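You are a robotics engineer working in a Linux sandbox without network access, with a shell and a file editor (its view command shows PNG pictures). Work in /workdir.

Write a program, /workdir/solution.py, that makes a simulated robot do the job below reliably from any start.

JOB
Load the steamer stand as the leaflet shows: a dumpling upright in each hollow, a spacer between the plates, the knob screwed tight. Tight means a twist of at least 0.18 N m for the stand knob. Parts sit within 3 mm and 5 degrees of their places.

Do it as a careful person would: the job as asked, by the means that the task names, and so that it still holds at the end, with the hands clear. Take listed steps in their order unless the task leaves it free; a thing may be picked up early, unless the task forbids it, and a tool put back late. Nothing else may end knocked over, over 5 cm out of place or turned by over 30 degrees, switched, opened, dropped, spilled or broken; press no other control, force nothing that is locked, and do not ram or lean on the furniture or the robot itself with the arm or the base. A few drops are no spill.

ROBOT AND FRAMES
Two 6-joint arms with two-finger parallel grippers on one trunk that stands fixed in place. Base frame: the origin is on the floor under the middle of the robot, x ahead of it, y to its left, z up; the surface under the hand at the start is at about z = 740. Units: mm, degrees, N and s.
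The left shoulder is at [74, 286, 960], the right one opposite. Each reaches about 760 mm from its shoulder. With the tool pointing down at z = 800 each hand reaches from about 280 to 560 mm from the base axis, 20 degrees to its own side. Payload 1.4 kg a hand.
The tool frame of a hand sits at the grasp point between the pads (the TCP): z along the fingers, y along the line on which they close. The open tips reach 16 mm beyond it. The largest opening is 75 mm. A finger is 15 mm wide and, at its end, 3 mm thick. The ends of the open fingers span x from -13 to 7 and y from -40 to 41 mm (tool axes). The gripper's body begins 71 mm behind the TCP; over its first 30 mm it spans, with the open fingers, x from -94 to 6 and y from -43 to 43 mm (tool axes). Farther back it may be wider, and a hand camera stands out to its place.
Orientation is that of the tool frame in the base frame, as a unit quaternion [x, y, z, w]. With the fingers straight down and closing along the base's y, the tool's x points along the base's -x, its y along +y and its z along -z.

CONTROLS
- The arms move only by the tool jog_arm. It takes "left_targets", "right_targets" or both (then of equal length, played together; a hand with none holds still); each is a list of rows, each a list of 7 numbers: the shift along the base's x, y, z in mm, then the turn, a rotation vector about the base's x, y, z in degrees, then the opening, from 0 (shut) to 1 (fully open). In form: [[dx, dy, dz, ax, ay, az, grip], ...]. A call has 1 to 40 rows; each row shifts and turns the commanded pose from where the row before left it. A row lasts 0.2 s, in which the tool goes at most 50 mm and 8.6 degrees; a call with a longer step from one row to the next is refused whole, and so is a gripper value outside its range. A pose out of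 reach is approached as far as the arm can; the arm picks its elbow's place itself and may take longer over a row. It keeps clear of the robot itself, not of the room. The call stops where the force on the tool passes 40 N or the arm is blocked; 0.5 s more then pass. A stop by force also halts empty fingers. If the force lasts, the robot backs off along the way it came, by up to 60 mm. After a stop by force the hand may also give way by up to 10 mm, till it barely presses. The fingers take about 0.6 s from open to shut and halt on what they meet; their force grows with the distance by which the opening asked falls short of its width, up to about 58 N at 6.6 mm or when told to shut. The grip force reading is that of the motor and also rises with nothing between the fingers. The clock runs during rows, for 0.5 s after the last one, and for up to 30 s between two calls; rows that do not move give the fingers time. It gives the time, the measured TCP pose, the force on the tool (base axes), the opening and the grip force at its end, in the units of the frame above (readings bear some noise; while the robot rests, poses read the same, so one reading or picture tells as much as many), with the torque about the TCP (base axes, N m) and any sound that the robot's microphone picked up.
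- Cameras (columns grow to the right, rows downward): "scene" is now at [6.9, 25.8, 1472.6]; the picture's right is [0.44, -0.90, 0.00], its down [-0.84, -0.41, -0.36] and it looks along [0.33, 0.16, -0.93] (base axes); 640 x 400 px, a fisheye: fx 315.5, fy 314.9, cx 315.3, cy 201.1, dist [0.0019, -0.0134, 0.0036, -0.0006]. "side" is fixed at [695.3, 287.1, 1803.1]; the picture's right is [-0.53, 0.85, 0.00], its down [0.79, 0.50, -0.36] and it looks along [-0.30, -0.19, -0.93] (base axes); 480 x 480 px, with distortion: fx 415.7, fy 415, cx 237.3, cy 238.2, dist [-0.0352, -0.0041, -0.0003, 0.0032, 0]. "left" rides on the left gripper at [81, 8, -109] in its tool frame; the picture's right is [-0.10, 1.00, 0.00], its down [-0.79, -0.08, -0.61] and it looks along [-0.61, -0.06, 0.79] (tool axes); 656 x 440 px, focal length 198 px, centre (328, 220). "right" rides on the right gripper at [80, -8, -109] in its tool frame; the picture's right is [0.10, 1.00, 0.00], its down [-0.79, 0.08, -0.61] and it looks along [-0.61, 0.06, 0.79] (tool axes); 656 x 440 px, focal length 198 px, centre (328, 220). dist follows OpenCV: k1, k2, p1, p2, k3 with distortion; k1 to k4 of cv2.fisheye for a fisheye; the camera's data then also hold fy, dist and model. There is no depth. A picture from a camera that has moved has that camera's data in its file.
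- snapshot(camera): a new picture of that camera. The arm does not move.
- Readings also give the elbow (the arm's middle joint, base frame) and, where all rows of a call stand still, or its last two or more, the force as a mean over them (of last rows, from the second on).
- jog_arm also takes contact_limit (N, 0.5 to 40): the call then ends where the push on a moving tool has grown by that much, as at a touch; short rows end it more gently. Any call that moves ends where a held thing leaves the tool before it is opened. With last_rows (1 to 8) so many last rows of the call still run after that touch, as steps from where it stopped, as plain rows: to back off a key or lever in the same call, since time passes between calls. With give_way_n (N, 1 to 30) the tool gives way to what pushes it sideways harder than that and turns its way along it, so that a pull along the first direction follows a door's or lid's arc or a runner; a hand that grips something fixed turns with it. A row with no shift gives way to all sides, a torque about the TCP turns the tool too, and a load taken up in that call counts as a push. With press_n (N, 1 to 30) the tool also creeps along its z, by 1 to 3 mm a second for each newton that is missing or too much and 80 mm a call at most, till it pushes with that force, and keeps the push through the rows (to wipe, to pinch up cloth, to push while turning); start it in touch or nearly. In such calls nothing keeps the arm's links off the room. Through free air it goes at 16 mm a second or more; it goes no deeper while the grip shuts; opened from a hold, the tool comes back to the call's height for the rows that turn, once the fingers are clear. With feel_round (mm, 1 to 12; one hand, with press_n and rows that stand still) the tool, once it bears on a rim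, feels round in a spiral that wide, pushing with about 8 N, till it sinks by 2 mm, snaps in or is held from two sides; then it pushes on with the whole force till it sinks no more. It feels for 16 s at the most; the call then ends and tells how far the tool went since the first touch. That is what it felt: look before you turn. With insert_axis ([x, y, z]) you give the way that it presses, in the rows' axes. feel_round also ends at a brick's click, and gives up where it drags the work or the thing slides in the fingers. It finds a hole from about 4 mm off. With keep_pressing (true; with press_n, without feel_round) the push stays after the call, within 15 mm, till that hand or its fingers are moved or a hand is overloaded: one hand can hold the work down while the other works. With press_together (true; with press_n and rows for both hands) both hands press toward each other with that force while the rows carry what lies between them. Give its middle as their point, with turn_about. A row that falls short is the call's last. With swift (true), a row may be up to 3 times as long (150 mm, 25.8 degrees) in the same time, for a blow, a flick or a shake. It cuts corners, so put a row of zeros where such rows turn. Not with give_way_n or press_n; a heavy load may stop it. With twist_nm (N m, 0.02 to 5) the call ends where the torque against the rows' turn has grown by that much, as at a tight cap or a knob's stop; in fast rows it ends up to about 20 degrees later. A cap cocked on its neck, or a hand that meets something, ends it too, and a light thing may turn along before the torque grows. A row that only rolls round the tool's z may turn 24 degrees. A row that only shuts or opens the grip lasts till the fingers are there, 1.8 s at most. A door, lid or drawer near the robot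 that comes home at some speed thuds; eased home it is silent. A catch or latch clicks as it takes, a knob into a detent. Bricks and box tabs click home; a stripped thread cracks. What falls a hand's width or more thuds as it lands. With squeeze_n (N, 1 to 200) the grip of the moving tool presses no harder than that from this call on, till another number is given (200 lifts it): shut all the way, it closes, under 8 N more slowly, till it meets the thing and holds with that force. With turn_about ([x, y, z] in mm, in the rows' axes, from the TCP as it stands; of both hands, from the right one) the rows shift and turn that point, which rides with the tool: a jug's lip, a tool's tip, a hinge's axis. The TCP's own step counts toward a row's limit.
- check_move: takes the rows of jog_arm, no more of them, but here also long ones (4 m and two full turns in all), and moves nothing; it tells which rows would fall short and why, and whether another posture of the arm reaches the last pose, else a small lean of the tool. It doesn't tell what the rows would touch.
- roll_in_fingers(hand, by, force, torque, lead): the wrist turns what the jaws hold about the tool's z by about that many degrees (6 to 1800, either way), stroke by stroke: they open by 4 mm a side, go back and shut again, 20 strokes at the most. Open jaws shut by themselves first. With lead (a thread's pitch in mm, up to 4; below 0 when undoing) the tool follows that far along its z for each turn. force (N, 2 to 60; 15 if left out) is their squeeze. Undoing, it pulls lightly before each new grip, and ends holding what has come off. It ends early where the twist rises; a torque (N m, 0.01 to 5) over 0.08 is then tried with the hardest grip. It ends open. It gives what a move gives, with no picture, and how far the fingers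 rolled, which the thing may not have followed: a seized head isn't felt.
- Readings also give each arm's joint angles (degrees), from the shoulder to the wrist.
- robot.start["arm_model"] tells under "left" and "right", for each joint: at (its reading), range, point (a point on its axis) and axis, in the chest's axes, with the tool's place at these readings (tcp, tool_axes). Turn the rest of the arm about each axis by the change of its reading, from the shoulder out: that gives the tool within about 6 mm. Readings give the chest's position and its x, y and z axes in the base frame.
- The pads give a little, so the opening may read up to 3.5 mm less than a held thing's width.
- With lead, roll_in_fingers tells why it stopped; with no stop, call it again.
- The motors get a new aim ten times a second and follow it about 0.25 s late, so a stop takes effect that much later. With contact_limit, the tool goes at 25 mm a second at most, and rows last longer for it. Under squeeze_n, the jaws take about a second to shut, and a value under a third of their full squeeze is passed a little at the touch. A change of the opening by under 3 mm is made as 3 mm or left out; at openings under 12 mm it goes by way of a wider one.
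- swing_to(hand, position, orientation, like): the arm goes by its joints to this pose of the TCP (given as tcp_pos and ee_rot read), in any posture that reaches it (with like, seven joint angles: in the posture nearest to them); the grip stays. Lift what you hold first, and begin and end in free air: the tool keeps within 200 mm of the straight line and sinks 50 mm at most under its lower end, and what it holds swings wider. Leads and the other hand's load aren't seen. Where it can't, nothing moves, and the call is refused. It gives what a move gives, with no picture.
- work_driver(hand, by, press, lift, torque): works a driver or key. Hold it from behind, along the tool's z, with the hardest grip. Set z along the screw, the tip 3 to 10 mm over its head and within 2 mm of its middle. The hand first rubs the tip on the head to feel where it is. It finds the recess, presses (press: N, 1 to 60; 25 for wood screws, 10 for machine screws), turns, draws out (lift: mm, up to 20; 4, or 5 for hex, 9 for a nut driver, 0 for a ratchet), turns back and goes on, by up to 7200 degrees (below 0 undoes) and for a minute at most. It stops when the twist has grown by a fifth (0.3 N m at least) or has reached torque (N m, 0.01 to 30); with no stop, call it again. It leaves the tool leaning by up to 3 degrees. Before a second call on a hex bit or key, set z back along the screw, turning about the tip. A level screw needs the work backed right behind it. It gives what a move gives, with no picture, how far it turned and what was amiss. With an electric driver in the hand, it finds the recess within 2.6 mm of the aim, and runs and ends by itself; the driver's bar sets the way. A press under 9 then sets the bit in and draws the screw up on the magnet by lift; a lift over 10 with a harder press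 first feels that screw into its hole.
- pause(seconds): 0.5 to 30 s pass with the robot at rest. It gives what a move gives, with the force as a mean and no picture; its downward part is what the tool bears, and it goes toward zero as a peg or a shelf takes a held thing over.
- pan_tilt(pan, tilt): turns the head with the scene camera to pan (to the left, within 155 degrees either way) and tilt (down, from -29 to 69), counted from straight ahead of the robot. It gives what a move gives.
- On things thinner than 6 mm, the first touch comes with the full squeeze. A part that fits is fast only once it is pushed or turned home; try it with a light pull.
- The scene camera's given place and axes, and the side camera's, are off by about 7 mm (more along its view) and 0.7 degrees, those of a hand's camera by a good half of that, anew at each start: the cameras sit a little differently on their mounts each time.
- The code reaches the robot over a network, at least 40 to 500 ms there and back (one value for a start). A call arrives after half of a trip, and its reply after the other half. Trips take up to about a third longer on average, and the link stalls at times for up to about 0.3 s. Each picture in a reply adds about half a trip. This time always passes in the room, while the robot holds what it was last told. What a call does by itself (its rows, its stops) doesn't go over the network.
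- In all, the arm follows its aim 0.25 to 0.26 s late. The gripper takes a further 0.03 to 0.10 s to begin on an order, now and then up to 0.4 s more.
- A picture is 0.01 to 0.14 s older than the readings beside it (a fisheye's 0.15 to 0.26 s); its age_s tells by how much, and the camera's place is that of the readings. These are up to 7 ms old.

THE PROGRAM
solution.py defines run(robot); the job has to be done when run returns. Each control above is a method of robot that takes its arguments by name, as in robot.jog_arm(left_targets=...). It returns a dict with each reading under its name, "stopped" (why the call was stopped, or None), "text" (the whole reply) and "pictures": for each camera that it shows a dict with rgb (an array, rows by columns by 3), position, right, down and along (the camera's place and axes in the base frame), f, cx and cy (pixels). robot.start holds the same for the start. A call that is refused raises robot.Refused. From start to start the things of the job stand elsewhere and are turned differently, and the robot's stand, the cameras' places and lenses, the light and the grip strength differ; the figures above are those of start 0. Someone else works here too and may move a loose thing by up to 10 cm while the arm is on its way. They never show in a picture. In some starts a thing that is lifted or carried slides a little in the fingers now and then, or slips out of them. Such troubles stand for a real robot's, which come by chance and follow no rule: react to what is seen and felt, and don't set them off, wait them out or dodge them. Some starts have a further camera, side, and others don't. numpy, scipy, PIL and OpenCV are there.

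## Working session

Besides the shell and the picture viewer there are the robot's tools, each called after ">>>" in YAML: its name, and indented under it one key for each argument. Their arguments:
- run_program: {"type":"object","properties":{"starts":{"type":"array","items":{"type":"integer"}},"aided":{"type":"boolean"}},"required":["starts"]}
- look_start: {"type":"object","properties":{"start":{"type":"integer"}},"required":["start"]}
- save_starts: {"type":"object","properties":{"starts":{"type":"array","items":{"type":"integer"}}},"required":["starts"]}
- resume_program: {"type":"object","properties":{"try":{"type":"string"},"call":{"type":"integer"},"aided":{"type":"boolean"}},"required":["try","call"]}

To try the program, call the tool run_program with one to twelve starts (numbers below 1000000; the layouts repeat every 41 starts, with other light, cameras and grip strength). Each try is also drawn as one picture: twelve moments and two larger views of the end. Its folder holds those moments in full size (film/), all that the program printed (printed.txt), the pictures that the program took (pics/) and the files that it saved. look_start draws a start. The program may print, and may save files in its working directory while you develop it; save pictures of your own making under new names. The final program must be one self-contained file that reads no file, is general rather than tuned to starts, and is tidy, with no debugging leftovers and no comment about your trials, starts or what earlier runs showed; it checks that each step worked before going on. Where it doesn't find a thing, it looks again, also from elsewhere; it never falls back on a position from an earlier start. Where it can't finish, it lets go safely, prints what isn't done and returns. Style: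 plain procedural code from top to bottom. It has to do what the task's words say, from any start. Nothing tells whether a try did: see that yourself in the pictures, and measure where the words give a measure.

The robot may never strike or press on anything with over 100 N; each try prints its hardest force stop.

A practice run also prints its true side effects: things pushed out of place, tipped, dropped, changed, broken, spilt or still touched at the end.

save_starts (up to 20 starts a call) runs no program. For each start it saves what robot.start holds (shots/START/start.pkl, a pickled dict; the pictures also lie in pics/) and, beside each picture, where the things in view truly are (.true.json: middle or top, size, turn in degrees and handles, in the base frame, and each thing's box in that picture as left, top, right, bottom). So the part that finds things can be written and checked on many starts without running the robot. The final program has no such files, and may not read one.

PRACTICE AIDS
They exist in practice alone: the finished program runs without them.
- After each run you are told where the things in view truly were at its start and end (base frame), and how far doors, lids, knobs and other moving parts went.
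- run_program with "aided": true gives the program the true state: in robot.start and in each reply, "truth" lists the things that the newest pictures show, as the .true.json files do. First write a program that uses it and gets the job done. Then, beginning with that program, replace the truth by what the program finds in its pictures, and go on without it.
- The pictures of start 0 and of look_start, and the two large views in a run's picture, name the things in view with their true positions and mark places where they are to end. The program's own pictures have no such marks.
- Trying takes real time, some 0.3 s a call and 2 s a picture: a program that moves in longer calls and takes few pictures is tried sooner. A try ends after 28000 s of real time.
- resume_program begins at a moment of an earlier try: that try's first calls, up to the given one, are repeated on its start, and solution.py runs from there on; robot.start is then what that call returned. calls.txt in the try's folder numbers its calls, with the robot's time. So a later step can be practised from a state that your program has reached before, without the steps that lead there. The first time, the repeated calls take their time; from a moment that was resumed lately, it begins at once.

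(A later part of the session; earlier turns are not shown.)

```bash
cd /workdir && cat src/p6_skills.py
```

```text
# ---------------------------------------------------------------- what is where

def in_tool(thing, tool):
    return new_thing(thing.kind, (thing.place - tool[0]) @ tool[1], tool[1].T @ thing.axes)


def in_room(load, tool):
    return new_thing(load.kind, tool[0] + tool[1] @ load.place, tool[1] @ load.axes)


def yaw_of(thing):
    return bearing(thing.axes[:, 0])


def stack(kind=None):
    """The parts that are in their places, from the bottom up."""
    return sorted((thing for thing in W.things if thing.done and kind in (None, thing.kind)), key=lambda thing: thing.place[2])


def loose(kind):
    return [thing for thing in obstacles() if thing.kind == kind and not thing.done]


def lies_on(plate, kind, place):
    return plate.kind == "plate" and kind in FALLEN and length((plate.place - place)[:2]) < RADIUS["plate"]


def astray():
    """Loose parts that lie on a plate."""
    return [thing for thing in obstacles() if not thing.done and any(lies_on(other, thing.kind, thing.place) for other in obstacles())]


def seat():
    """Where the next part comes to rest on the rod."""
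    return W.stand.place + UP * sum(HEIGHT[thing.kind] for thing in stack() if thing.kind in ("stand", "plate", "spacer"))


def rod_top():
    return W.stand.place + HEIGHT["rod"] * UP


def hollows():
    return on_thing(stack("plate")[-1], HOLLOWS)


def empty_hollows():
    return [n for n, base in enumerate(hollows()) if all(length(thing.place - base) > 10 for thing in stack("dumpling"))]


def sits_right(dumpling, within=3.3):
    return lean_of(dumpling) < 20 and length(hollows() - dumpling.place).min() < within


def held_things(view):
    arm = W.arms.get(view.camera)
    return [in_room(arm.load, view.tool)] if arm and arm.load else []


def in_the_way(view, kind, place, but=None):
    """What may hide a part at a place or blur its outline; of a plate that it lies on, only the hub."""
    level = support_height(kind, place)
    others = [other for other in with_rod(obstacles(but)) if other.place[2] + HEIGHT[other.kind] > level]
    return [new_thing("spacer", other.place + 4 * UP) if lies_on(other, kind, place) else other for other in others] + held_things(view)


def lose(thing):
    """Forget a part that is not where it was thought to be; it will be searched for."""
    W.things.remove(thing)
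    W.lost_at = thing.place


def spot(view, thing):
    """Refine where a loose thing is and which way up. Says whether the picture shows that."""
    others = in_the_way(view, thing.kind, waist_of(thing), thing)
    on_steel = thing.kind == "dumpling" and any(lies_on(other, thing.kind, thing.place) for other in obstacles())
    found, seen, fits = fit_outline(view, thing, SLIDING, others)
    good = seen > 0.3 and fits > 0.6 and not on_steel
    found, score = found if good else thing, 0
    if thing.kind == "plate" and good:
        found, score = fit_holes(view, found, SLIDING_AND_SPINNING, others)
        found, good = new_thing("plate", at_height(found.place, thing.place[2]), about(2, yaw_of(found))), score >= 8
    elif thing.kind == "dumpling":
        pleated, score = fit_pleats(view, found, square(6 if good else 9), others)
        found, good = (pleated, True) if score > PLEATED else (found, good and thing.sure and length(found.place - thing.place) < 5)
    elif thing.kind in FALLEN:
        good = good and thing.sure
    if not good and thing.kind in FALLEN:
        found = identify(view, thing.kind, waist_of(found), others)
        good = found is not None
    note("spot", thing.kind, good, good and (found.place, found.place - thing.place, round(lean_of(found))), "%.2f %.2f %.2f" % (seen, fits, score), "doubt %.2f" % view.doubt, vs_truth(found or thing))
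    if good:
        thing.place, thing.axes, thing.sure = found.place, found.axes, True
    return good


def spot_or_lose(view, thing):
    """Spot a part, from other sides if something is there that this picture does not show well. Says whether it did."""
    if spot(view, thing):
        return True
    pixels = project(view, waist_of(thing) + square(4, 2)[None])
    if thing.kind in FALLEN and sample((view.grades["table"] + view.grades["leaf"]).astype(np.float32), pixels, 0).mean() < 0.6:
        if any(spot(other, thing) for other in views_of(waist_of(thing))):
            return False
    lose(thing)
    W.mirages.append(thing)
    raise Trouble(f"the {thing.kind} is not where it was")


def spot_stand(view):
    """Refine where the stand is, by its top plate once it has one. Says whether that worked."""
    before, top = W.stand.place, (stack("plate") or [W.stand])[-1]
    above = [thing for thing in stack() if thing.place[2] >= top.place[2]]
    if top is W.stand:
        found, seen, fits = fit_outline(view, top, SLIDING, obstacles(top) + held_things(view))
        good = seen > 0.45 and fits > 0.55
        found = found if length(found.place - before) > 2.5 else top
        note("stand", found.place - before, "%.2f %.2f" % (seen, fits), "doubt %.2f" % view.doubt, vs_truth(found))
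    else:
        others = above[1:] + [new_thing("rod", before)] + held_things(view)
        found, holes = fit_holes(view, top, SLIDING_AND_SPINNING, others)
        good = holes >= 7
        if not good:
            found, holes = fit_holes(view, top, SLIDING_AND_SPINNING, others, 22)
            good = holes >= 10
        note("stack", found.place - top.place, "%.1f" % (yaw_of(found) - yaw_of(top)), holes, "doubt %.2f" % view.doubt, vs_truth(found))
    if good and (view.doubt < 1.2 or length(found.place - top.place) > 6):
        spin = about(2, yaw_of(found) - yaw_of(top))
        for thing in above:
            thing.place, thing.axes = before + spin @ (thing.place - before), spin @ thing.axes
        for thing in stack():
            thing.place = thing.place + (found.place - before) * [1, 1, 0]
    return good


def still_holds(arm):
    if arm.load.kind == "dumpling":
        return 22 < arm.width < 38 and arm.pinch > 0.7
    return -4.5 < arm.width - HOLDS[arm.load.kind].width < 3


def fit_held_plate(view, plate):
    """Fit the holes of a plate that may have slid, tipped or turned in the fingers."""
    changes = [np.r_[-down * UP, tip * view.tool[1][:, 1]] for down in (0, 4, 8) for tip in (0, 4, -4)]
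    guesses = [moved(plate, change, view.tool[0]) for change in changes]
    return max((fit_holes(view, guess, 5 * np.eye(6), yaws=np.arange(-18, 19.0)) for guess in guesses), key=lambda fit: fit[1])


def check_load(arm, view, standing=False):
    """Measure how the part sits in the fingers: where it stands as they shut, or later how far it has slid down."""
    load, held = arm.load, in_room(arm.load, view.tool)
    if not still_holds(arm):
        raise Trouble(f"the {load.kind} has left the fingers")
    across = view.tool[1][:, 1]
    along = np.cross(across, UP) if standing else UP
    if load.kind == "plate":
        found, holes = fit_held_plate(view, held)
        good = holes >= 8
        note("holes", holes)
    elif load.kind == "dumpling":
        reach = np.arange(-5, 5.1, 0.5) if standing else np.arange(-15, 5, 0.5)
        shifts = np.array([far * along + aside * across for far in reach for aside in np.arange(-1.5, 2, 0.5)])
        found, score = fit_pleats(view, held, shifts, squash=np.eye(3) - (1 - arm.width / 36.4) * np.outer(across, across))
        good = score > PLEATED
        note("pleats %.2f" % score)
    else:
        found, seen, fits = fit_outline(view, held, np.c_[[30 * along, 5 * across], np.zeros((2, 3))])
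        good = seen > 0.15 and fits > 0.5
        note("outline %.2f %.2f" % (seen, fits))
    note("in hand", load.kind, good, (found.place - held.place) @ np.array([along, across]).T, turn_of(found.axes @ held.axes.T), arm.width, arm.pinch, vs_truth(held))
    if load.kind == "plate" and not good:
        raise Trouble("the plate has shifted in the fingers")
    shown = unit(held.place - view.place)[2] < -0.35 if standing else abs(found.place - held.place)[2] > 2
    if good and (shown or load.kind == "plate"):
        found = in_tool(found, view.tool)
        load.place, load.axes = found.place, found.axes


# ---------------------------------------------------------------- taking and putting

def hover_over(arm, thing, load, heading):
    """Go over a part and look at it. Says whether it stands as the plan took it to."""
    make_room_for(arm)
    jaws(arm, HOLDS[thing.kind].width + HOLDS[thing.kind].slack)
    place, axes = pose_for(load, thing.place, heading)
    travel(arm, place + HOVER * UP, axes)
    before = new_thing(thing.kind, thing.place, thing.axes)
    if not spot_or_lose(look(arm), thing):
        return False
    spin = wrap(yaw_of(thing) - yaw_of(before), 90) if thing.kind == "plate" else 0
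    return length(thing.place - before.place) < 10 and thing.axes[:, 2] @ before.axes[:, 2] > 0.95 and abs(spin) < 4


def grip(arm, thing, load):
    """Shut the jaws on a part, which they centre between them."""
    jaws(arm, 0, HOLDS[thing.kind].squeeze)
    view = look(arm)
    arm.load = in_tool(thing, view.tool)
    note("grip", arm.load.place - load.place, arm.width, arm.pinch)
    arm.load.place[1], arm.load.tilt, arm.load.thing = load.place[1], load.tilt, thing
    check_load(arm, view, standing=True)


def take(arm, thing, load, heading):
    place, axes = off_the_deck(*pose_for(load, thing.place, heading))
    come_down(arm, place, axes, (2.5, 2.2), load.place)
    grip(arm, thing, load)
    arm.bears = WEIGHT[thing.kind]
    glide(arm, place + HOVER * UP, axes, 0.3)
    check_load(arm, look(arm))


def let_go(arm, base):
    thing, hold, held = arm.load.thing, HOLDS[arm.load.kind], in_room(arm.load, tool_pose(arm))
    thing.place, thing.axes = base, about(2, yaw_of(held))
    if arm.load.tilt is not None:
        axes = about(2, bearing(held.axes[:, 2])) @ about(1, FALLEN[thing.kind][0]) if lean_of(held) > 55 else np.eye(3)
        thing.place, thing.axes, thing.sure = resting(thing.kind, waist_of(held), axes).place, axes, False
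    arm.load, arm.bears = None, 0.0
    jaws(arm, hold.width + hold.slack / 2)
    return thing


def lift_clear(arm, least=HOVER):
    """Lift the hand by the least height and on till it and its load are clear; straight up, if the arm reaches."""
    place, axes = tool_pose(arm)
    inward = -toward(bearing(place - arm.foot))
    places = np.array([place + up * UP + back * inward for back in (0, 25) for up in np.arange(least, 200, 10)])
    spare, gaps = clearance(arm, places, np.tile(axes, (len(places), 1, 1)), max(arm.opening, arm.width), obstacles(), arm.load)
    merits = np.where(spare > 0.5, np.minimum(gaps, 14) - length((places - place)[:, :2]), -99)
    glide(arm, places[np.argmax(merits.round(3))], axes, 0.3)


def put_down(arm, base, heading):
    """Put the part on the table or the leaf."""
    place, axes = pose_for(arm.load, base, heading)
    travel(arm, place + HOVER * UP, axes)
    check_load(arm, look(arm))
    glide(arm, *pose_for(arm.load, base + 8 * UP, heading))
    touch_down(arm, *pose_for(arm.load, base, heading))
    thing = let_go(arm, base)
    lift_clear(arm)
    spot_or_lose(look(arm), thing)


def look_at_stand(arm, place, axes):
    """Find the stand from beside a pose over it, where the load does not hide it."""
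    target = on_thing(stack("plate")[-1], STEAM_HOLES) if stack("plate") else on_thing(W.stand, CLOUDS["stand"][:72:3])
    offsets = [[way, out, 0, 0, tilt] for way in range(-32, 33, 8) for out in (0, -70, 50) for tilt in (0, 15)]
    places, attitudes = node_poses(arm, as_node(arm, place, axes) + offsets)
    spare, gaps = clearance(arm, places, attitudes, arm.width, obstacles(), arm.load)
    options = []
    for n in np.flatnonzero((spare > 3) & (gaps > 12)):
        view = Record(**{**vars(arm.view), "tool": (places[n], attitudes[n]), "width": arm.width})
        view.place, view.axes = lens_pose(arm, arm.errors, *view.tool)
        share = sample(in_sight(view, held_things(view)), project(view, target)[None], 0).mean()
        detour = length(places[n] - place) + length(places[n] - tool_pose(arm)[0])
        options.append((0.5 * detour + 3 * offsets[n][4] - 700 * min(share, 0.85), n))
    for _, n in sorted(options)[:10:3]:
        with suppress(NoWay):
            travel(arm, places[n], attitudes[n])
            view = look(arm)
            if arm.load:
                check_load(arm, view)
            if spot_stand(view):
                return
    W.stand_lost, W.lost_at = True, W.stand.place
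    raise Trouble("the stand is not where it was")


def onto_rod(arm, heading):
    """Lower the held part over the rod's end; where it lands on that instead, try a little to each side."""
    def pose(up, aside=0):
        return pose_for(arm.load, rod_top() + aside + up * UP, heading)

    look_at_stand(arm, *pose(22))
    travel(arm, *pose(22))
    check_load(arm, look(arm))
    for aside in np.vstack([np.zeros(3), 2.2 * toward(heading + np.array([0, 180, 90, 270]))]):
        come_down(arm, *pose(4, aside), (1.1, 3), arm.load.place)
        glide(arm, *pose(-11, aside), 0.1, False)
        view = look(arm)
        check_load(arm, view)
        depth = rod_top()[2] - in_room(arm.load, view.tool).place[2]
        note("entered %.1f" % depth, aside, miss_of(arm, *pose(-11, aside)), arm.force)
        if depth > 3.5:
            arm.load.place = arm.load.place - aside @ view.tool[1]
            return
    raise Trouble(f"the {arm.load.kind} keeps missing the rod")


def thread_on(arm, heading, yaw=None):
    """Lower a spacer, or a plate with its hollows turned to yaw, down the rod."""
    onto_rod(arm, heading)
    base = seat()
    if yaw is not None:
        heading += wrap(yaw - yaw_of(in_room(arm.load, pose_for(arm.load, base, heading))), 90)
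    glide(arm, *pose_for(arm.load, base + 6 * UP, heading), 0.25, False)
    touch_down(arm, *pose_for(arm.load, base, heading))
    let_go(arm, base).done = True
    leave_rod(arm)


def leave_rod(arm):
    lift_clear(arm, max(HOVER, rod_top()[2] + 20 - tool_pose(arm)[0][2]))
    if not spot_stand(look(arm)):
        look_at_stand(arm, *tool_pose(arm))


def nest(arm, number, heading):
    """Set a dumpling into a hollow of the top plate."""
    def pose(up):
        return off_the_deck(*pose_for(arm.load, hollows()[number] + up * UP, heading))

    travel(arm, *pose(HOVER))
    view = look(arm)
    check_load(arm, view)
    if not spot_stand(view):
        look_at_stand(arm, *pose(HOVER + 40))
        travel(arm, *pose(HOVER))
    come_down(arm, *pose(2.0), (1.4, 1.8), arm.load.place)
    dumpling = let_go(arm, hollows()[number])
    lift_clear(arm)
    view = look(arm)
    spot_stand(view)
    dumpling.place, dumpling.sure = hollows()[number], False
    spot_or_lose(view, dumpling)
    note("NESTED", dumpling.place - hollows()[number], vs_truth(dumpling))
    dumpling.done = sits_right(dumpling)
    if not dumpling.done:
        raise Trouble("the dumpling does not sit right in its hollow")


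# ---------------------------------------------------------------- screwing

PITCH, THREAD_LENGTH, TIGHT = 1.25, 7.0, 0.38  # the twist read for tight leaves room for the joints' friction


def stroke_range(arm, load):
    """The first and last heading of the longest clockwise stroke that the arm can give the knob."""
    headings = bearing(W.stand.place - arm.foot) + np.arange(120, -121, -5.0)
    solids = [thing for thing in obstacles() if thing.kind != "knob"]
    spare = spare_angle(arm, motor_angles(arm, *pose_for(load, seat(), headings)))
    good = (spare > 5) & np.isfinite(heading_costs(arm, load, seat(), 30, HOLDS["knob"].slack, solids, headings))
    runs = [run[good[run]] for run in np.split(np.arange(len(good)), np.flatnonzero(np.diff(good)) + 1)]
    run = max(runs, key=len)
    return (headings[run[0]], headings[run[-1]]) if len(run) else (0.0, 0.0)


def stroke(arm, first, last):
    """Turn the gripped knob, in ever smaller steps as it nears its seat. Says whether it is tight.

    The hand presses down meanwhile: only its friction on the table keeps the stand from turning along.
    """
    heading, twist = first, 0.0
    base = in_room(arm.load, tool_pose(arm)).place
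    while heading > last and twist < TIGHT:
        arm.bears = -2.4 if twist > 0.13 or W.turned > 1500 else -0.8
        step = min(12 if twist > 0.13 else 28 if W.turned > 1500 else 80, heading - last)
        heading, W.turned = heading - step, W.turned + step
        glide(arm, *pose_for(arm.load, at_height(W.stand.place, base[2]), heading), 1.2 if step > 30 else 0.7, False)
        twist = arm.torque[2]
        note("turn %d" % W.turned, in_room(arm.load, tool_pose(arm)).place - seat(), arm.force, arm.torque)
    arm.bears = 0.0
    glide(arm, *pose_for(arm.load, at_height(W.stand.place, base[2]), heading + 10 * twist), 0.7, False)
    return twist >= TIGHT


def screw_tight(arm, load):
    """Screw the knob down, stroke by stroke."""
    knob, (first, last) = stack("knob")[0], stroke_range(arm, load)

    def base():
        return seat() + max(THREAD_LENGTH - PITCH * W.turned / 360, 0) * UP

    while W.turned < 3600:
        if not arm.load:
            if not spot_stand(look(arm)):
                leave_rod(arm)
                travel(arm, *pose_for(load, base() + 30 * UP, first))
            glide(arm, *pose_for(load, base() + 2 * UP, first))
            knob.place = base()
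            grip(arm, knob, load)
        tight = stroke(arm, first + wrap(bearing(tool_pose(arm)[1][:, 1]) - 90 - first), last)
        let_go(arm, base())
        jaws(arm, HOLDS["knob"].width + HOLDS["knob"].slack)
        if tight:
            break
        headings = np.linspace(last, first - 8, 60)
        follow(arm, through(arm, *pose_for(load, base() + 2 * UP, headings)), 1.4)
    lift_clear(arm, 20)
    view = look(arm)
    spot_stand(view)
    found, seen, fits = fit_outline(view, new_thing("knob", seat()), SINKING)
    note("KNOB", found.place - seat(), "%.2f %.2f" % (seen, fits), W.turned, vs_truth(found))
    if not tight:
        raise Trouble("the knob turns without getting tight")
    if fits > 0.5 and found.place[2] > seat()[2] + 3.5:
        raise Trouble("the knob jams above the top plate")
    W.tight = True
```

```bash
cd /workdir && cat src/p7_job.py
```

```text
# ---------------------------------------------------------------- planning a transfer

def ways_to_put(kind, base, rise):
    """Every arm and hold that can lower such a part onto base, with the cost of each heading."""
    ways, solids = [], [thing for thing in obstacles() if thing not in astray()]
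    for arm in W.arms.values():
        for rank, tilt in enumerate(HOLDS[kind].tilts):
            load = ideal_load(kind, tilt)
            costs = heading_costs(arm, load, base, rise, HOLDS[kind].slack / 2, solids) + HOLDS[kind].reluctance * rank
            if np.isfinite(costs.min()):
                ways.append(Record(arm=arm, load=load, costs=costs))
    return ways


def ways_to_screw():
    """Every arm and hold that gives the knob long strokes; it is put on where a stroke begins."""
    ways = []
    for arm in W.arms.values():
        for rank, tilt in enumerate(HOLDS["knob"].tilts[:4]):
            load = ideal_load("knob", tilt)
            first, last = stroke_range(arm, load)
            if first - last > 80:
                costs = np.where(abs(wrap(HEADINGS - first + 10)) <= 5, 1200 / (first - last) + 0.2 * rank, np.inf)
                ways.append(Record(arm=arm, load=load, costs=costs))
    return ways


def best_transfer(thing, ways, yaw=None):
    """The cheapest way that can also pick the thing up, with the heading for that; or None."""
    best = None
    for way in sorted(ways, key=lambda way: way.costs.min()):
        if best and way.costs.min() + 3.8 > best.cost:
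            break
        spin = 0 if yaw is None else wrap(yaw - yaw_of(thing), 90)
        picks = heading_costs(way.arm, way.load, thing.place, HOVER, HOLDS[thing.kind].slack, obstacles(thing), HEADINGS - spin)
        total = picks[:, None] + way.costs + abs(wrap(HEADINGS[:, None] - HEADINGS)) / 400
        if yaw is not None:
            total[(HEADINGS[:, None] - HEADINGS) % 90 != 0] = np.inf
        if np.isfinite(total.min()) and (best is None or total.min() < best.cost):
            best = Record(**vars(way), cost=total.min(), thing=thing, pick=HEADINGS[np.argmin(total.min(1))] - spin)
    return best


def best_heading(arm, base, rise, yaw=None):
    """The handiest heading for lowering the part that is held onto base."""
    headings = HEADINGS
    if yaw is not None:
        headings = yaw - yaw_of(in_room(arm.load, pose_for(arm.load, base, 0.0))) + np.arange(0, 360, 90)
    now = bearing(tool_pose(arm)[1][:, 1]) - 90
    costs = heading_costs(arm, arm.load, base, rise, HOLDS[arm.load.kind].slack / 2, obstacles(), headings)
    if not np.isfinite(costs.min()):
        raise Trouble(f"the {arm.load.kind} cannot be put in its place as it is held")
    return headings[np.argmin(costs + abs(wrap(headings - now)) / 400)]


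def reach_costs(arm, load, bases):
    """How awkward it is for the joints alone to take a part from each of these places."""
    headings = bearing(bases - arm.foot)[:, None] + np.arange(-90, 91, 30)
    places, axes = pose_for(load, bases[:, None], headings)
    spare = np.minimum(*(spare_angle(arm, motor_angles(arm, places + up * UP, axes)) for up in (0, HOVER))).max(1)
    return np.where(spare > 3, 60 / np.clip(spare, 3, 25), np.inf)


def free_places(thing):
    """Where a part could be put, and what speaks against each place; dumplings belong on the leaf."""
    step = 2 if thing.kind == "stand" else 4
    places = PLAN[::step, ::step].reshape(-1, 3)
    on_leaf = plan_value(W.room_on_leaf, places) * (thing.kind == "dumpling")
    room = np.maximum(plan_value(W.room_on_table, places), on_leaf) - RADIUS[thing.kind]
    for other in obstacles(thing):
        radii = sum(RADIUS["plate" if kind == "stand" else kind] for kind in (thing.kind, other.kind))
        room = np.minimum(room, length((places - other.place)[:, :2]) - radii)
    costs = 2.5 * ramp(room, 40, 12) + 12 * (on_leaf <= 0) * (thing.kind == "dumpling")
    return (places + 4 * UP * (on_leaf > 0)[:, None])[room > 10], costs[room > 10]


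def bases_at(places, load):
    """Where a load's base is as it touches down at these places."""
    return places if load.tilt is None else places - UP * (CLOUDS[load.kind] @ (attitude(0, load.tilt) @ load.axes)[2]).min()


def best_put(arm, load, thing, places, costs, then=None):
    """The cheapest of the most promising places, as cost, base and heading. A hold that has to work there next is given as load and turn."""
    best, bases, costs = (np.inf, None, None), bases_at(places, load), costs.copy()
    for _ in range(24):
        n = np.argmin(costs)
        if not costs[n] + 3.8 < best[0]:
            break
        puts = sum(heading_costs(arm, hold, bases[n], HOVER, HOLDS[thing.kind].slack, obstacles(thing), HEADINGS + turned)
                   for hold, turned in [(load, 0)] + ([then] if then else []))
        best = min(best, (costs[n] + puts.min(), bases[n], HEADINGS[np.argmin(puts)]), key=lambda option: option[0])
        costs[length(places - places[n]) < (20 if np.isfinite(puts.min()) else 35)] = np.inf
    return best


def shift_thing(thing, places, wishes):
    """Move a loose part to one of these places; wishes gives the cost of each."""
    options = []
    for arm in W.arms.values():
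        for rank, tilt in enumerate(HOLDS[thing.kind].tilts):
            load = ideal_load(thing.kind, tilt)
            picks = heading_costs(arm, load, thing.place, HOVER, HOLDS[thing.kind].slack, obstacles(thing))
            if np.isfinite(picks.min()):
                costs = wishes + reach_costs(arm, load, places) + picks.min() + 0.3 * HOLDS[thing.kind].reluctance * rank
                options.append((costs, arm, load, HEADINGS[np.argmin(picks)]))
    best = None
    for costs, arm, load, pick in sorted(options, key=lambda option: option[0].min()):
        if best is None or costs.min() + 3.8 < best[0]:
            cost, place, put = best_put(arm, load, thing, places, costs)
            if np.isfinite(cost) and (best is None or cost < best[0]):
                best = cost, arm, load, pick, place, put
    if best is None:
        raise Trouble(f"neither arm can move the {thing.kind}")
    _, arm, load, pick, place, put = best
    note("SHIFT", thing.kind, thing.place, "->", place, arm.name, "tilt %.0f" % tilt_of(load), pick, put, "cost %.1f" % best[0])
    if hover_over(arm, thing, load, pick):
        take(arm, thing, load, pick)
        put_down(arm, place, put)


def set_aside(arm):
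    """Put what the hand holds down on a free place nearby."""
    places, cramped = free_places(arm.load.thing)
    costs = cramped + reach_costs(arm, arm.load, bases_at(places, arm.load)) + length(places - tool_pose(arm)[0]) / 150
    cost, base, heading = best_put(arm, arm.load, arm.load.thing, places, costs)
    if not np.isfinite(cost):
        raise Trouble(f"there is no place to put the {arm.load.kind} down")
    arm.load.thing.sure = False
    put_down(arm, base, heading)


def set_upright(thing):
    """Pitch a fallen part up by a right angle, from where it rights itself; or first lay it so that the hand can."""
    places, cramped = free_places(thing)
    lean, pointing = lean_of(thing), bearing(thing.axes[:, 2])
    alike = HEADINGS[::3] if lean > 150 else [0, 180] if thing.kind == "spacer" else [0]
    twins = [(way, resting(thing.kind, waist_of(thing), about(2, way) @ about(1, lean))) for way in pointing + np.array(alike)]
    for first, last, side in [(50, -40, 180), (-40, 50, 0)] + [(tilt, tilt, side) for tilt in (0, 25, 45) for side in (0, 180)]:
        for arm in sorted(W.arms.values(), key=lambda arm: length(thing.place - arm.foot)):
            load = fallen_load(twins[0][1], twins[0][0] + side, first)
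            picks = [heading_costs(arm, load, twin.place, HOVER, HOLDS[thing.kind].slack, obstacles(thing), np.array([way + side]))[0] for way, twin in twins]
            if not np.isfinite(min(picks)):
                continue
            way, twin = twins[np.argmin(picks)]
            pitched = Record(**{**vars(load), "tilt": last})
            then = (fallen_load(twin, way + 180, 50), 180 - side) if first == last else None
            costs = cramped / 2 + reach_costs(arm, pitched, bases_at(places, pitched)) + length(places - thing.place) / 150
            cost, base, heading = best_put(arm, pitched, thing, places, costs, then)
            if np.isfinite(cost):
                note("UPRIGHT", thing.kind, thing.place, lean, way, "->", base, arm.name, first, last, side, heading, "cost %.1f %.1f" % (min(picks), cost))
                thing.place, thing.axes = twin.place, twin.axes
                if hover_over(arm, thing, load, way + side):
                    take(arm, thing, load, way + side)
                    arm.load.tilt = last
                    put_down(arm, bases_at(at_height(base, support_height(thing.kind, base)), arm.load), heading)
                return
    raise Trouble(f"neither arm can set the fallen {thing.kind} upright")


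def bring_nearer(thing, ways):
    """Stand a part where one of these ways can pick it up."""
    places, cramped = free_places(thing)
    wishes = np.min([np.minimum(reach_costs(way.arm, way.load, places), length(places - way.arm.foot) / 10) + way.costs.min() for way in ways], 0)
    away = length(places - thing.place)
    shift_thing(thing, places, wishes + cramped + away / 300 + 99 * (away < 30))


def fetch(kind, ways, yaw=None):
    """Pick up the handiest part of a kind, after bringing one within reach if need be. Returns the arm."""
    for arm in W.arms.values():
        if arm.load and arm.load.kind == kind and arm.load.tilt is None:
            return arm
        if arm.load:
            set_aside(arm)
    if not ways:
        raise Trouble(f"neither arm can put the {kind} in its place")
    for _ in range(10):
        urgent = [thing for thing in loose(kind) if thing in astray() or lean_of(thing) > 20 or not thing.sure]
        things = sorted(urgent or loose(kind), key=lambda thing: (lean_of(thing) < 20, length(thing.place - W.stand.place)))
        if not things:
            raise Trouble(f"no {kind} has been found")
        if lean_of(things[0]) > 20:
            set_upright(things[0])
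            continue
        plans = [plan for plan in (best_transfer(thing, ways, yaw) for thing in things[:4]) if plan]
        plan = min(plans, key=lambda plan: plan.cost + things.index(plan.thing) / 2, default=None)
        if plan is None or plan.cost > min(way.costs.min() for way in ways) + 16:
            bring_nearer(things[0], ways)
            continue
        note("FETCH", kind, plan.thing.place, plan.arm.name, "tilt %.0f" % tilt_of(plan.load), "pick %.0f" % plan.pick, "cost %.1f" % plan.cost)
        if hover_over(plan.arm, plan.thing, plan.load, plan.pick):
            take(plan.arm, plan.thing, plan.load, plan.pick)
            return plan.arm
    raise Trouble(f"no {kind} could be brought within reach")


# ---------------------------------------------------------------- the steps of the job

def stand_cost(places):
    near, far = np.sort([length((places - arm.foot)[..., :2]) for arm in W.arms.values()], 0)
    return np.maximum(near - 365, 0) / 5 + np.maximum(310 - near, 0) / 5 + np.maximum(far - 400, 0) / 40


def place_stand():
    """Move the stand to where the arms can work from above its rod."""
    if "stand" in missing():
        raise Trouble("the stand has not been found")
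    empty_hands()
    places, cramped = free_places(W.stand)
    wishes = stand_cost(places) + cramped + length(places - W.stand.place) / 100
    if stand_cost(W.stand.place) > wishes.min() + 2 + W.stand_moves:
        W.stand_moves += 1
        shift_thing(W.stand, places, wishes)
    else:
        W.stand.done = True


def add_plate():
    near = min(W.arms.values(), key=lambda arm: length(W.stand.place - arm.foot))
    yaw = yaw_of(stack("plate")[0]) if stack("plate") else bearing(W.stand.place - near.foot)
    rise = (rod_top() - seat())[2] + 22
    arm = fetch("plate", ways_to_put("plate", seat(), rise), yaw)
    thread_on(arm, best_heading(arm, seat(), rise, yaw), yaw)


def twist_of_top_plate():
    return wrap(yaw_of(stack("plate")[0]) - yaw_of(stack("plate")[-1]), 90)


def turn_plate():
    """Turn the empty top plate on the rod till its hollows lie over those of the first."""
    plate, twist = stack("plate")[-1], twist_of_top_plate()
    rise, load, solids = rod_top()[2] - plate.place[2] + 22, ideal_load("plate", HOLDS["plate"].tilts[0]), obstacles(plate)
    costs = {name: sum(heading_costs(arm, load, plate.place, rise, HOLDS["plate"].slack, solids, HEADINGS + turned) for turned in (0, twist))
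             for name, arm in W.arms.items()}
    arm = W.arms[min(costs, key=lambda name: costs[name].min())]
    if not np.isfinite(costs[arm.name].min()):
        raise Trouble("neither arm can turn the top plate")
    heading = HEADINGS[np.argmin(costs[arm.name])]
    make_room_for(arm)
    jaws(arm, HOLDS["plate"].width + HOLDS["plate"].slack)
    travel(arm, *pose_for(load, plate.place + rise * UP, heading))
    spot_stand(look(arm))
    glide(arm, *pose_for(load, plate.place + 14 * UP, heading))
    come_down(arm, *pose_for(load, plate.place, heading), (2.5, 2.2), load.place)
    grip(arm, plate, load)
    glide(arm, *pose_for(load, plate.place + UP, heading + twist), 0.3, False)
    let_go(arm, plate.place)
    leave_rod(arm)


def add_spacer():
    rise = (rod_top() - seat())[2] + 22
    arm = fetch("spacer", ways_to_put("spacer", seat(), rise))
    thread_on(arm, best_heading(arm, seat(), rise))


def add_dumpling():
    number = empty_hollows()[0]
    arm = fetch("dumpling", ways_to_put("dumpling", hollows()[number], HOVER))
    nest(arm, number, best_heading(arm, hollows()[number], HOVER))


def add_knob():
    arm = fetch("knob", ways_to_screw())
    onto_rod(arm, stroke_range(arm, arm.load)[0])
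    knob = arm.load.thing
    knob.place, knob.done, W.turned = seat() + THREAD_LENGTH * UP, True, 0.0
    screw_tight(arm, ideal_load("knob", tilt_of(arm.load)))


def tighten_knob():
    """Take up the screwing again with the knob already on the rod."""
    way = min(ways_to_screw(), key=lambda way: way.costs.min(), default=None)
    if way is None:
        raise Trouble("neither arm can turn the knob")
    make_room_for(way.arm)
    jaws(way.arm, HOLDS["knob"].width + HOLDS["knob"].slack)
    place, axes = pose_for(way.load, stack("knob")[0].place, stroke_range(way.arm, way.load)[0])
    travel(way.arm, place + 30 * UP, axes)
    screw_tight(way.arm, way.load)


def next_kind():
    """The kind of part that the leaflet asks for next; None once all are on."""
    plates, spacers = len(stack("plate")), len(stack("spacer"))
    if not stack("stand"):
        return "stand"
    if plates and empty_hollows():
        return "dumpling"
    if plates < COUNT["plate"]:
        return "plate" if plates == spacers else "spacer"
    return None if stack("knob") else "knob"


def next_step():
    """What is to be done next; None when all is done."""
    if stack("plate") and len(empty_hollows()) == 4 and abs(twist_of_top_plate()) > 3.5:
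        return turn_plate
    steps = {"stand": place_stand, "plate": add_plate, "dumpling": add_dumpling, "spacer": add_spacer, "knob": add_knob}
    return steps[next_kind()] if next_kind() else None if W.tight else tighten_knob


# ---------------------------------------------------------------- searching and recovering

def missing():
    return [kind for kind in COUNT if sum(thing.kind == kind for thing in W.things) < COUNT[kind]]


def welcome(found):
    """Take in a part that a search has turned up, unless it cannot be there."""
    level = support_height(found.kind, found.place)
    others = [other for other in obstacles() if other.place[2] + HEIGHT[other.kind] > level and not lies_on(other, found.kind, found.place)]
    apart = all(length((waist_of(found) - waist_of(other))[:2]) > 0.8 * (RADIUS[found.kind] + RADIUS[other.kind]) for other in others)
    mirage = sum(other.kind == found.kind and length(other.place - found.place) < 12 for other in W.mirages) > 2
    if found.kind in missing() and apart and not mirage and plan_value(W.on_table, found.place):
        found.sure = found.sure or not W.surveyed
        W.things.append(found)
        W.stand = found if found.kind == "stand" else W.stand
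        note("found", found.kind, found.place, lean_of(found), vs_truth(found))


def search_rod(view, kind):
    """Take in a part that has slipped from the fingers and down the rod."""
    guess = new_thing(kind, seat() + THREAD_LENGTH * UP * (kind == "knob"))
    if kind == "plate":
        found, holes = fit_holes(view, guess, SLIDING_AND_SPINNING, [new_thing("rod", W.stand.place)])
        guess.axes, guess.done = about(2, yaw_of(found)), holes >= 9
    else:
        found, seen, fits = fit_outline(view, guess, SINKING)
        guess.done = seen > 0.4 and fits > 0.6 and length(found.place - guess.place) < 5
    note("on the rod?", kind, guess.done, found.place - guess.place, vs_truth(guess))
    if guess.done:
        W.things.append(guess)


def search_plate(view, plate):
    """Take in the small parts that lie on a plate."""
    for kind in set(missing()) & set(FALLEN):
        others = in_the_way(view, kind, plate.place)
        if kind == "dumpling":
            candidates = [scan_for_dumpling(view, plate, others)]
        else:
            candidates = [identify(view, kind, found.place, others) for found in find_shapes(view, kind, plate.place, 70, others, plate.place[2] + 7)[:2]]
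        for found in candidates:
            if found and lies_on(plate, kind, found.place):
                found.sure = True
                welcome(found)


def search_view(view):
    """Take in the missing parts that a picture shows."""
    def close_to(place):
        offset = place - view.place
        return view.camera in HANDS and length(offset) < 330 and unit(offset) @ view.axes[:, 2] > 0.65

    if stack("stand") and not W.stand_lost and close_to(seat()):
        if next_kind() in ("plate", "spacer", "knob") and next_kind() in missing() and length((W.lost_at - seat())[:2]) < 30:
            search_rod(view, next_kind())
    for plate in stack("plate")[-1:] * (not W.stand_lost) + loose("plate"):
        if close_to(plate.place):
            search_plate(view, plate)
            if plate.done and not W.stand_lost:
                for dumpling in [thing for thing in obstacles() if thing.kind == "dumpling" and thing.place[2] > plate.place[2] and lies_on(plate, "dumpling", thing.place)]:
                    if spot(view, dumpling):
                        dumpling.done = sits_right(dumpling, 4.5 if dumpling.done else 3.3)
    for kind in missing():
        for found in find_shapes(view, kind, (450, 100), 600, obstacles() + held_things(view) if W.surveyed else ()):
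            welcome(found)
    if W.stand_lost:
        top = (stack("plate") or [W.stand])[-1]
        others = [thing for thing in obstacles() if not thing.done] + held_things(view)
        for found in find_shapes(view, top.kind, top.place, 130, others, top.place[2])[:1]:
            shift = found.place - top.place
            for thing in stack():
                thing.place = thing.place + shift
            W.stand_lost, W.stand.done = False, top is not W.stand
            note("found the stand", shift, view.camera)


def search_views():
    """Pictures for a search: with the hands as they are, with the head, of each plate, then from all round."""
    for arm in W.arms.values():
        if not parked(arm):
            yield look(arm)
    plates = sorted(stack("plate")[-1:] + loose("plate"), key=lambda plate: length((plate.place - W.lost_at)[:2]))
    if stack("stand") and not W.stand_lost and length((W.lost_at - seat())[:2]) < 110:
        yield from islice(views_of(seat()), 2)
    make_room_for(None)
    yield head_view(10, 55)
    for plate in plates if set(missing()) & set(FALLEN) else ():
        yield from islice(views_of(plate.place + DECK * UP), 3)
    make_room_for(None)
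    yield head_view(-15, 62)
    yield head_view(35, 62)
    stations = [(arm, *survey_pose(arm, *station)) for arm in W.arms.values() for station in SURVEY]
    for arm, place, axes in sorted(stations, key=lambda station: (length(station[0].foot - W.lost_at), length(station[1] - W.lost_at))):
        make_room_for(arm)
        with suppress(NoWay):
            travel(arm, place + 25 * UP, axes)
            yield look(arm)


def search():
    views = search_views()
    while (missing() or W.stand_lost) and (view := next(views, None)):
        search_view(view)
    if W.stand_lost:
        raise Trouble("the search has not found the stand")


def clear_hands():
    """After a step has failed: let go of what is in its place or has left the fingers, and lift the hands clear."""
    for arm in W.arms.values():
        if arm.load and arm.load.thing.done:
            let_go(arm, arm.load.thing.place)
        elif arm.load and not still_holds(arm):
            arm.load.thing.place = in_room(arm.load, tool_pose(arm)).place
            lose(arm.load.thing)
            arm.load, arm.bears = None, 0.0
        if arm.shut and not arm.load:
            jaws(arm, min(max(arm.width + 14, 36), JAW_SPAN))
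        if not parked(arm):
            lift_clear(arm, 0)


def empty_hands():
    for arm in W.arms.values():
        if arm.load:
            set_aside(arm)


def work():
    """Take the steps in their order; after one that fails, find out how things lie and go on from there."""
    failures = in_a_row = 0
    while in_a_row or next_step():
        checkpoint()
        try:
            if in_a_row:
                clear_hands()
                search()
                if in_a_row % 2 == 0:
                    empty_hands()
            if next_step():
                next_step()()
            in_a_row = 0
        except Trouble as trouble:
            failures, in_a_row = failures + 1, in_a_row + 1
            if in_a_row > 8 or failures > 50:
                raise
            print(f"Trying again: {trouble}.")


def wake(robot):
    vars(W).clear()
    vars(W).update(robot=robot, random=np.random.default_rng(0), arms={name: new_arm(name, robot.start) for name in HANDS},
                   lean=np.zeros(3), fit=np.zeros(79), sightings={name: [] for name in HANDS},
                   map_places=np.zeros((0, 2)), map_looks=np.zeros((0, 128), np.float32), things=[], mirages=[], surveyed=False,
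                   stand=None, stand_moves=0, stand_lost=False, lost_at=np.array([450, 100, TABLE]), turned=0.0, tight=False)


def survey():
    """Map the table and find the parts."""
    view = head_view()
    map_fixtures(view)
    search_view(view)
    W.surveyed = True
    search()


def run(robot):
    wake(robot)
    try:
        calibrate()
        survey()
        work()
        print("The steamer stand is loaded and its knob is tight.")
    except Trouble as trouble:
        left = [f"{COUNT[kind] - len(stack(kind))} x {kind}" for kind in list(COUNT)[1:] if len(stack(kind)) < COUNT[kind]]
        print(f"Giving up: {trouble}. Not done: {', '.join(left + ['tightening the knob'])}.")
    if W.surveyed:
        for wind_down in (clear_hands, empty_hands, lambda: make_room_for(None)):
            with suppress(Trouble):
                wind_down()
```

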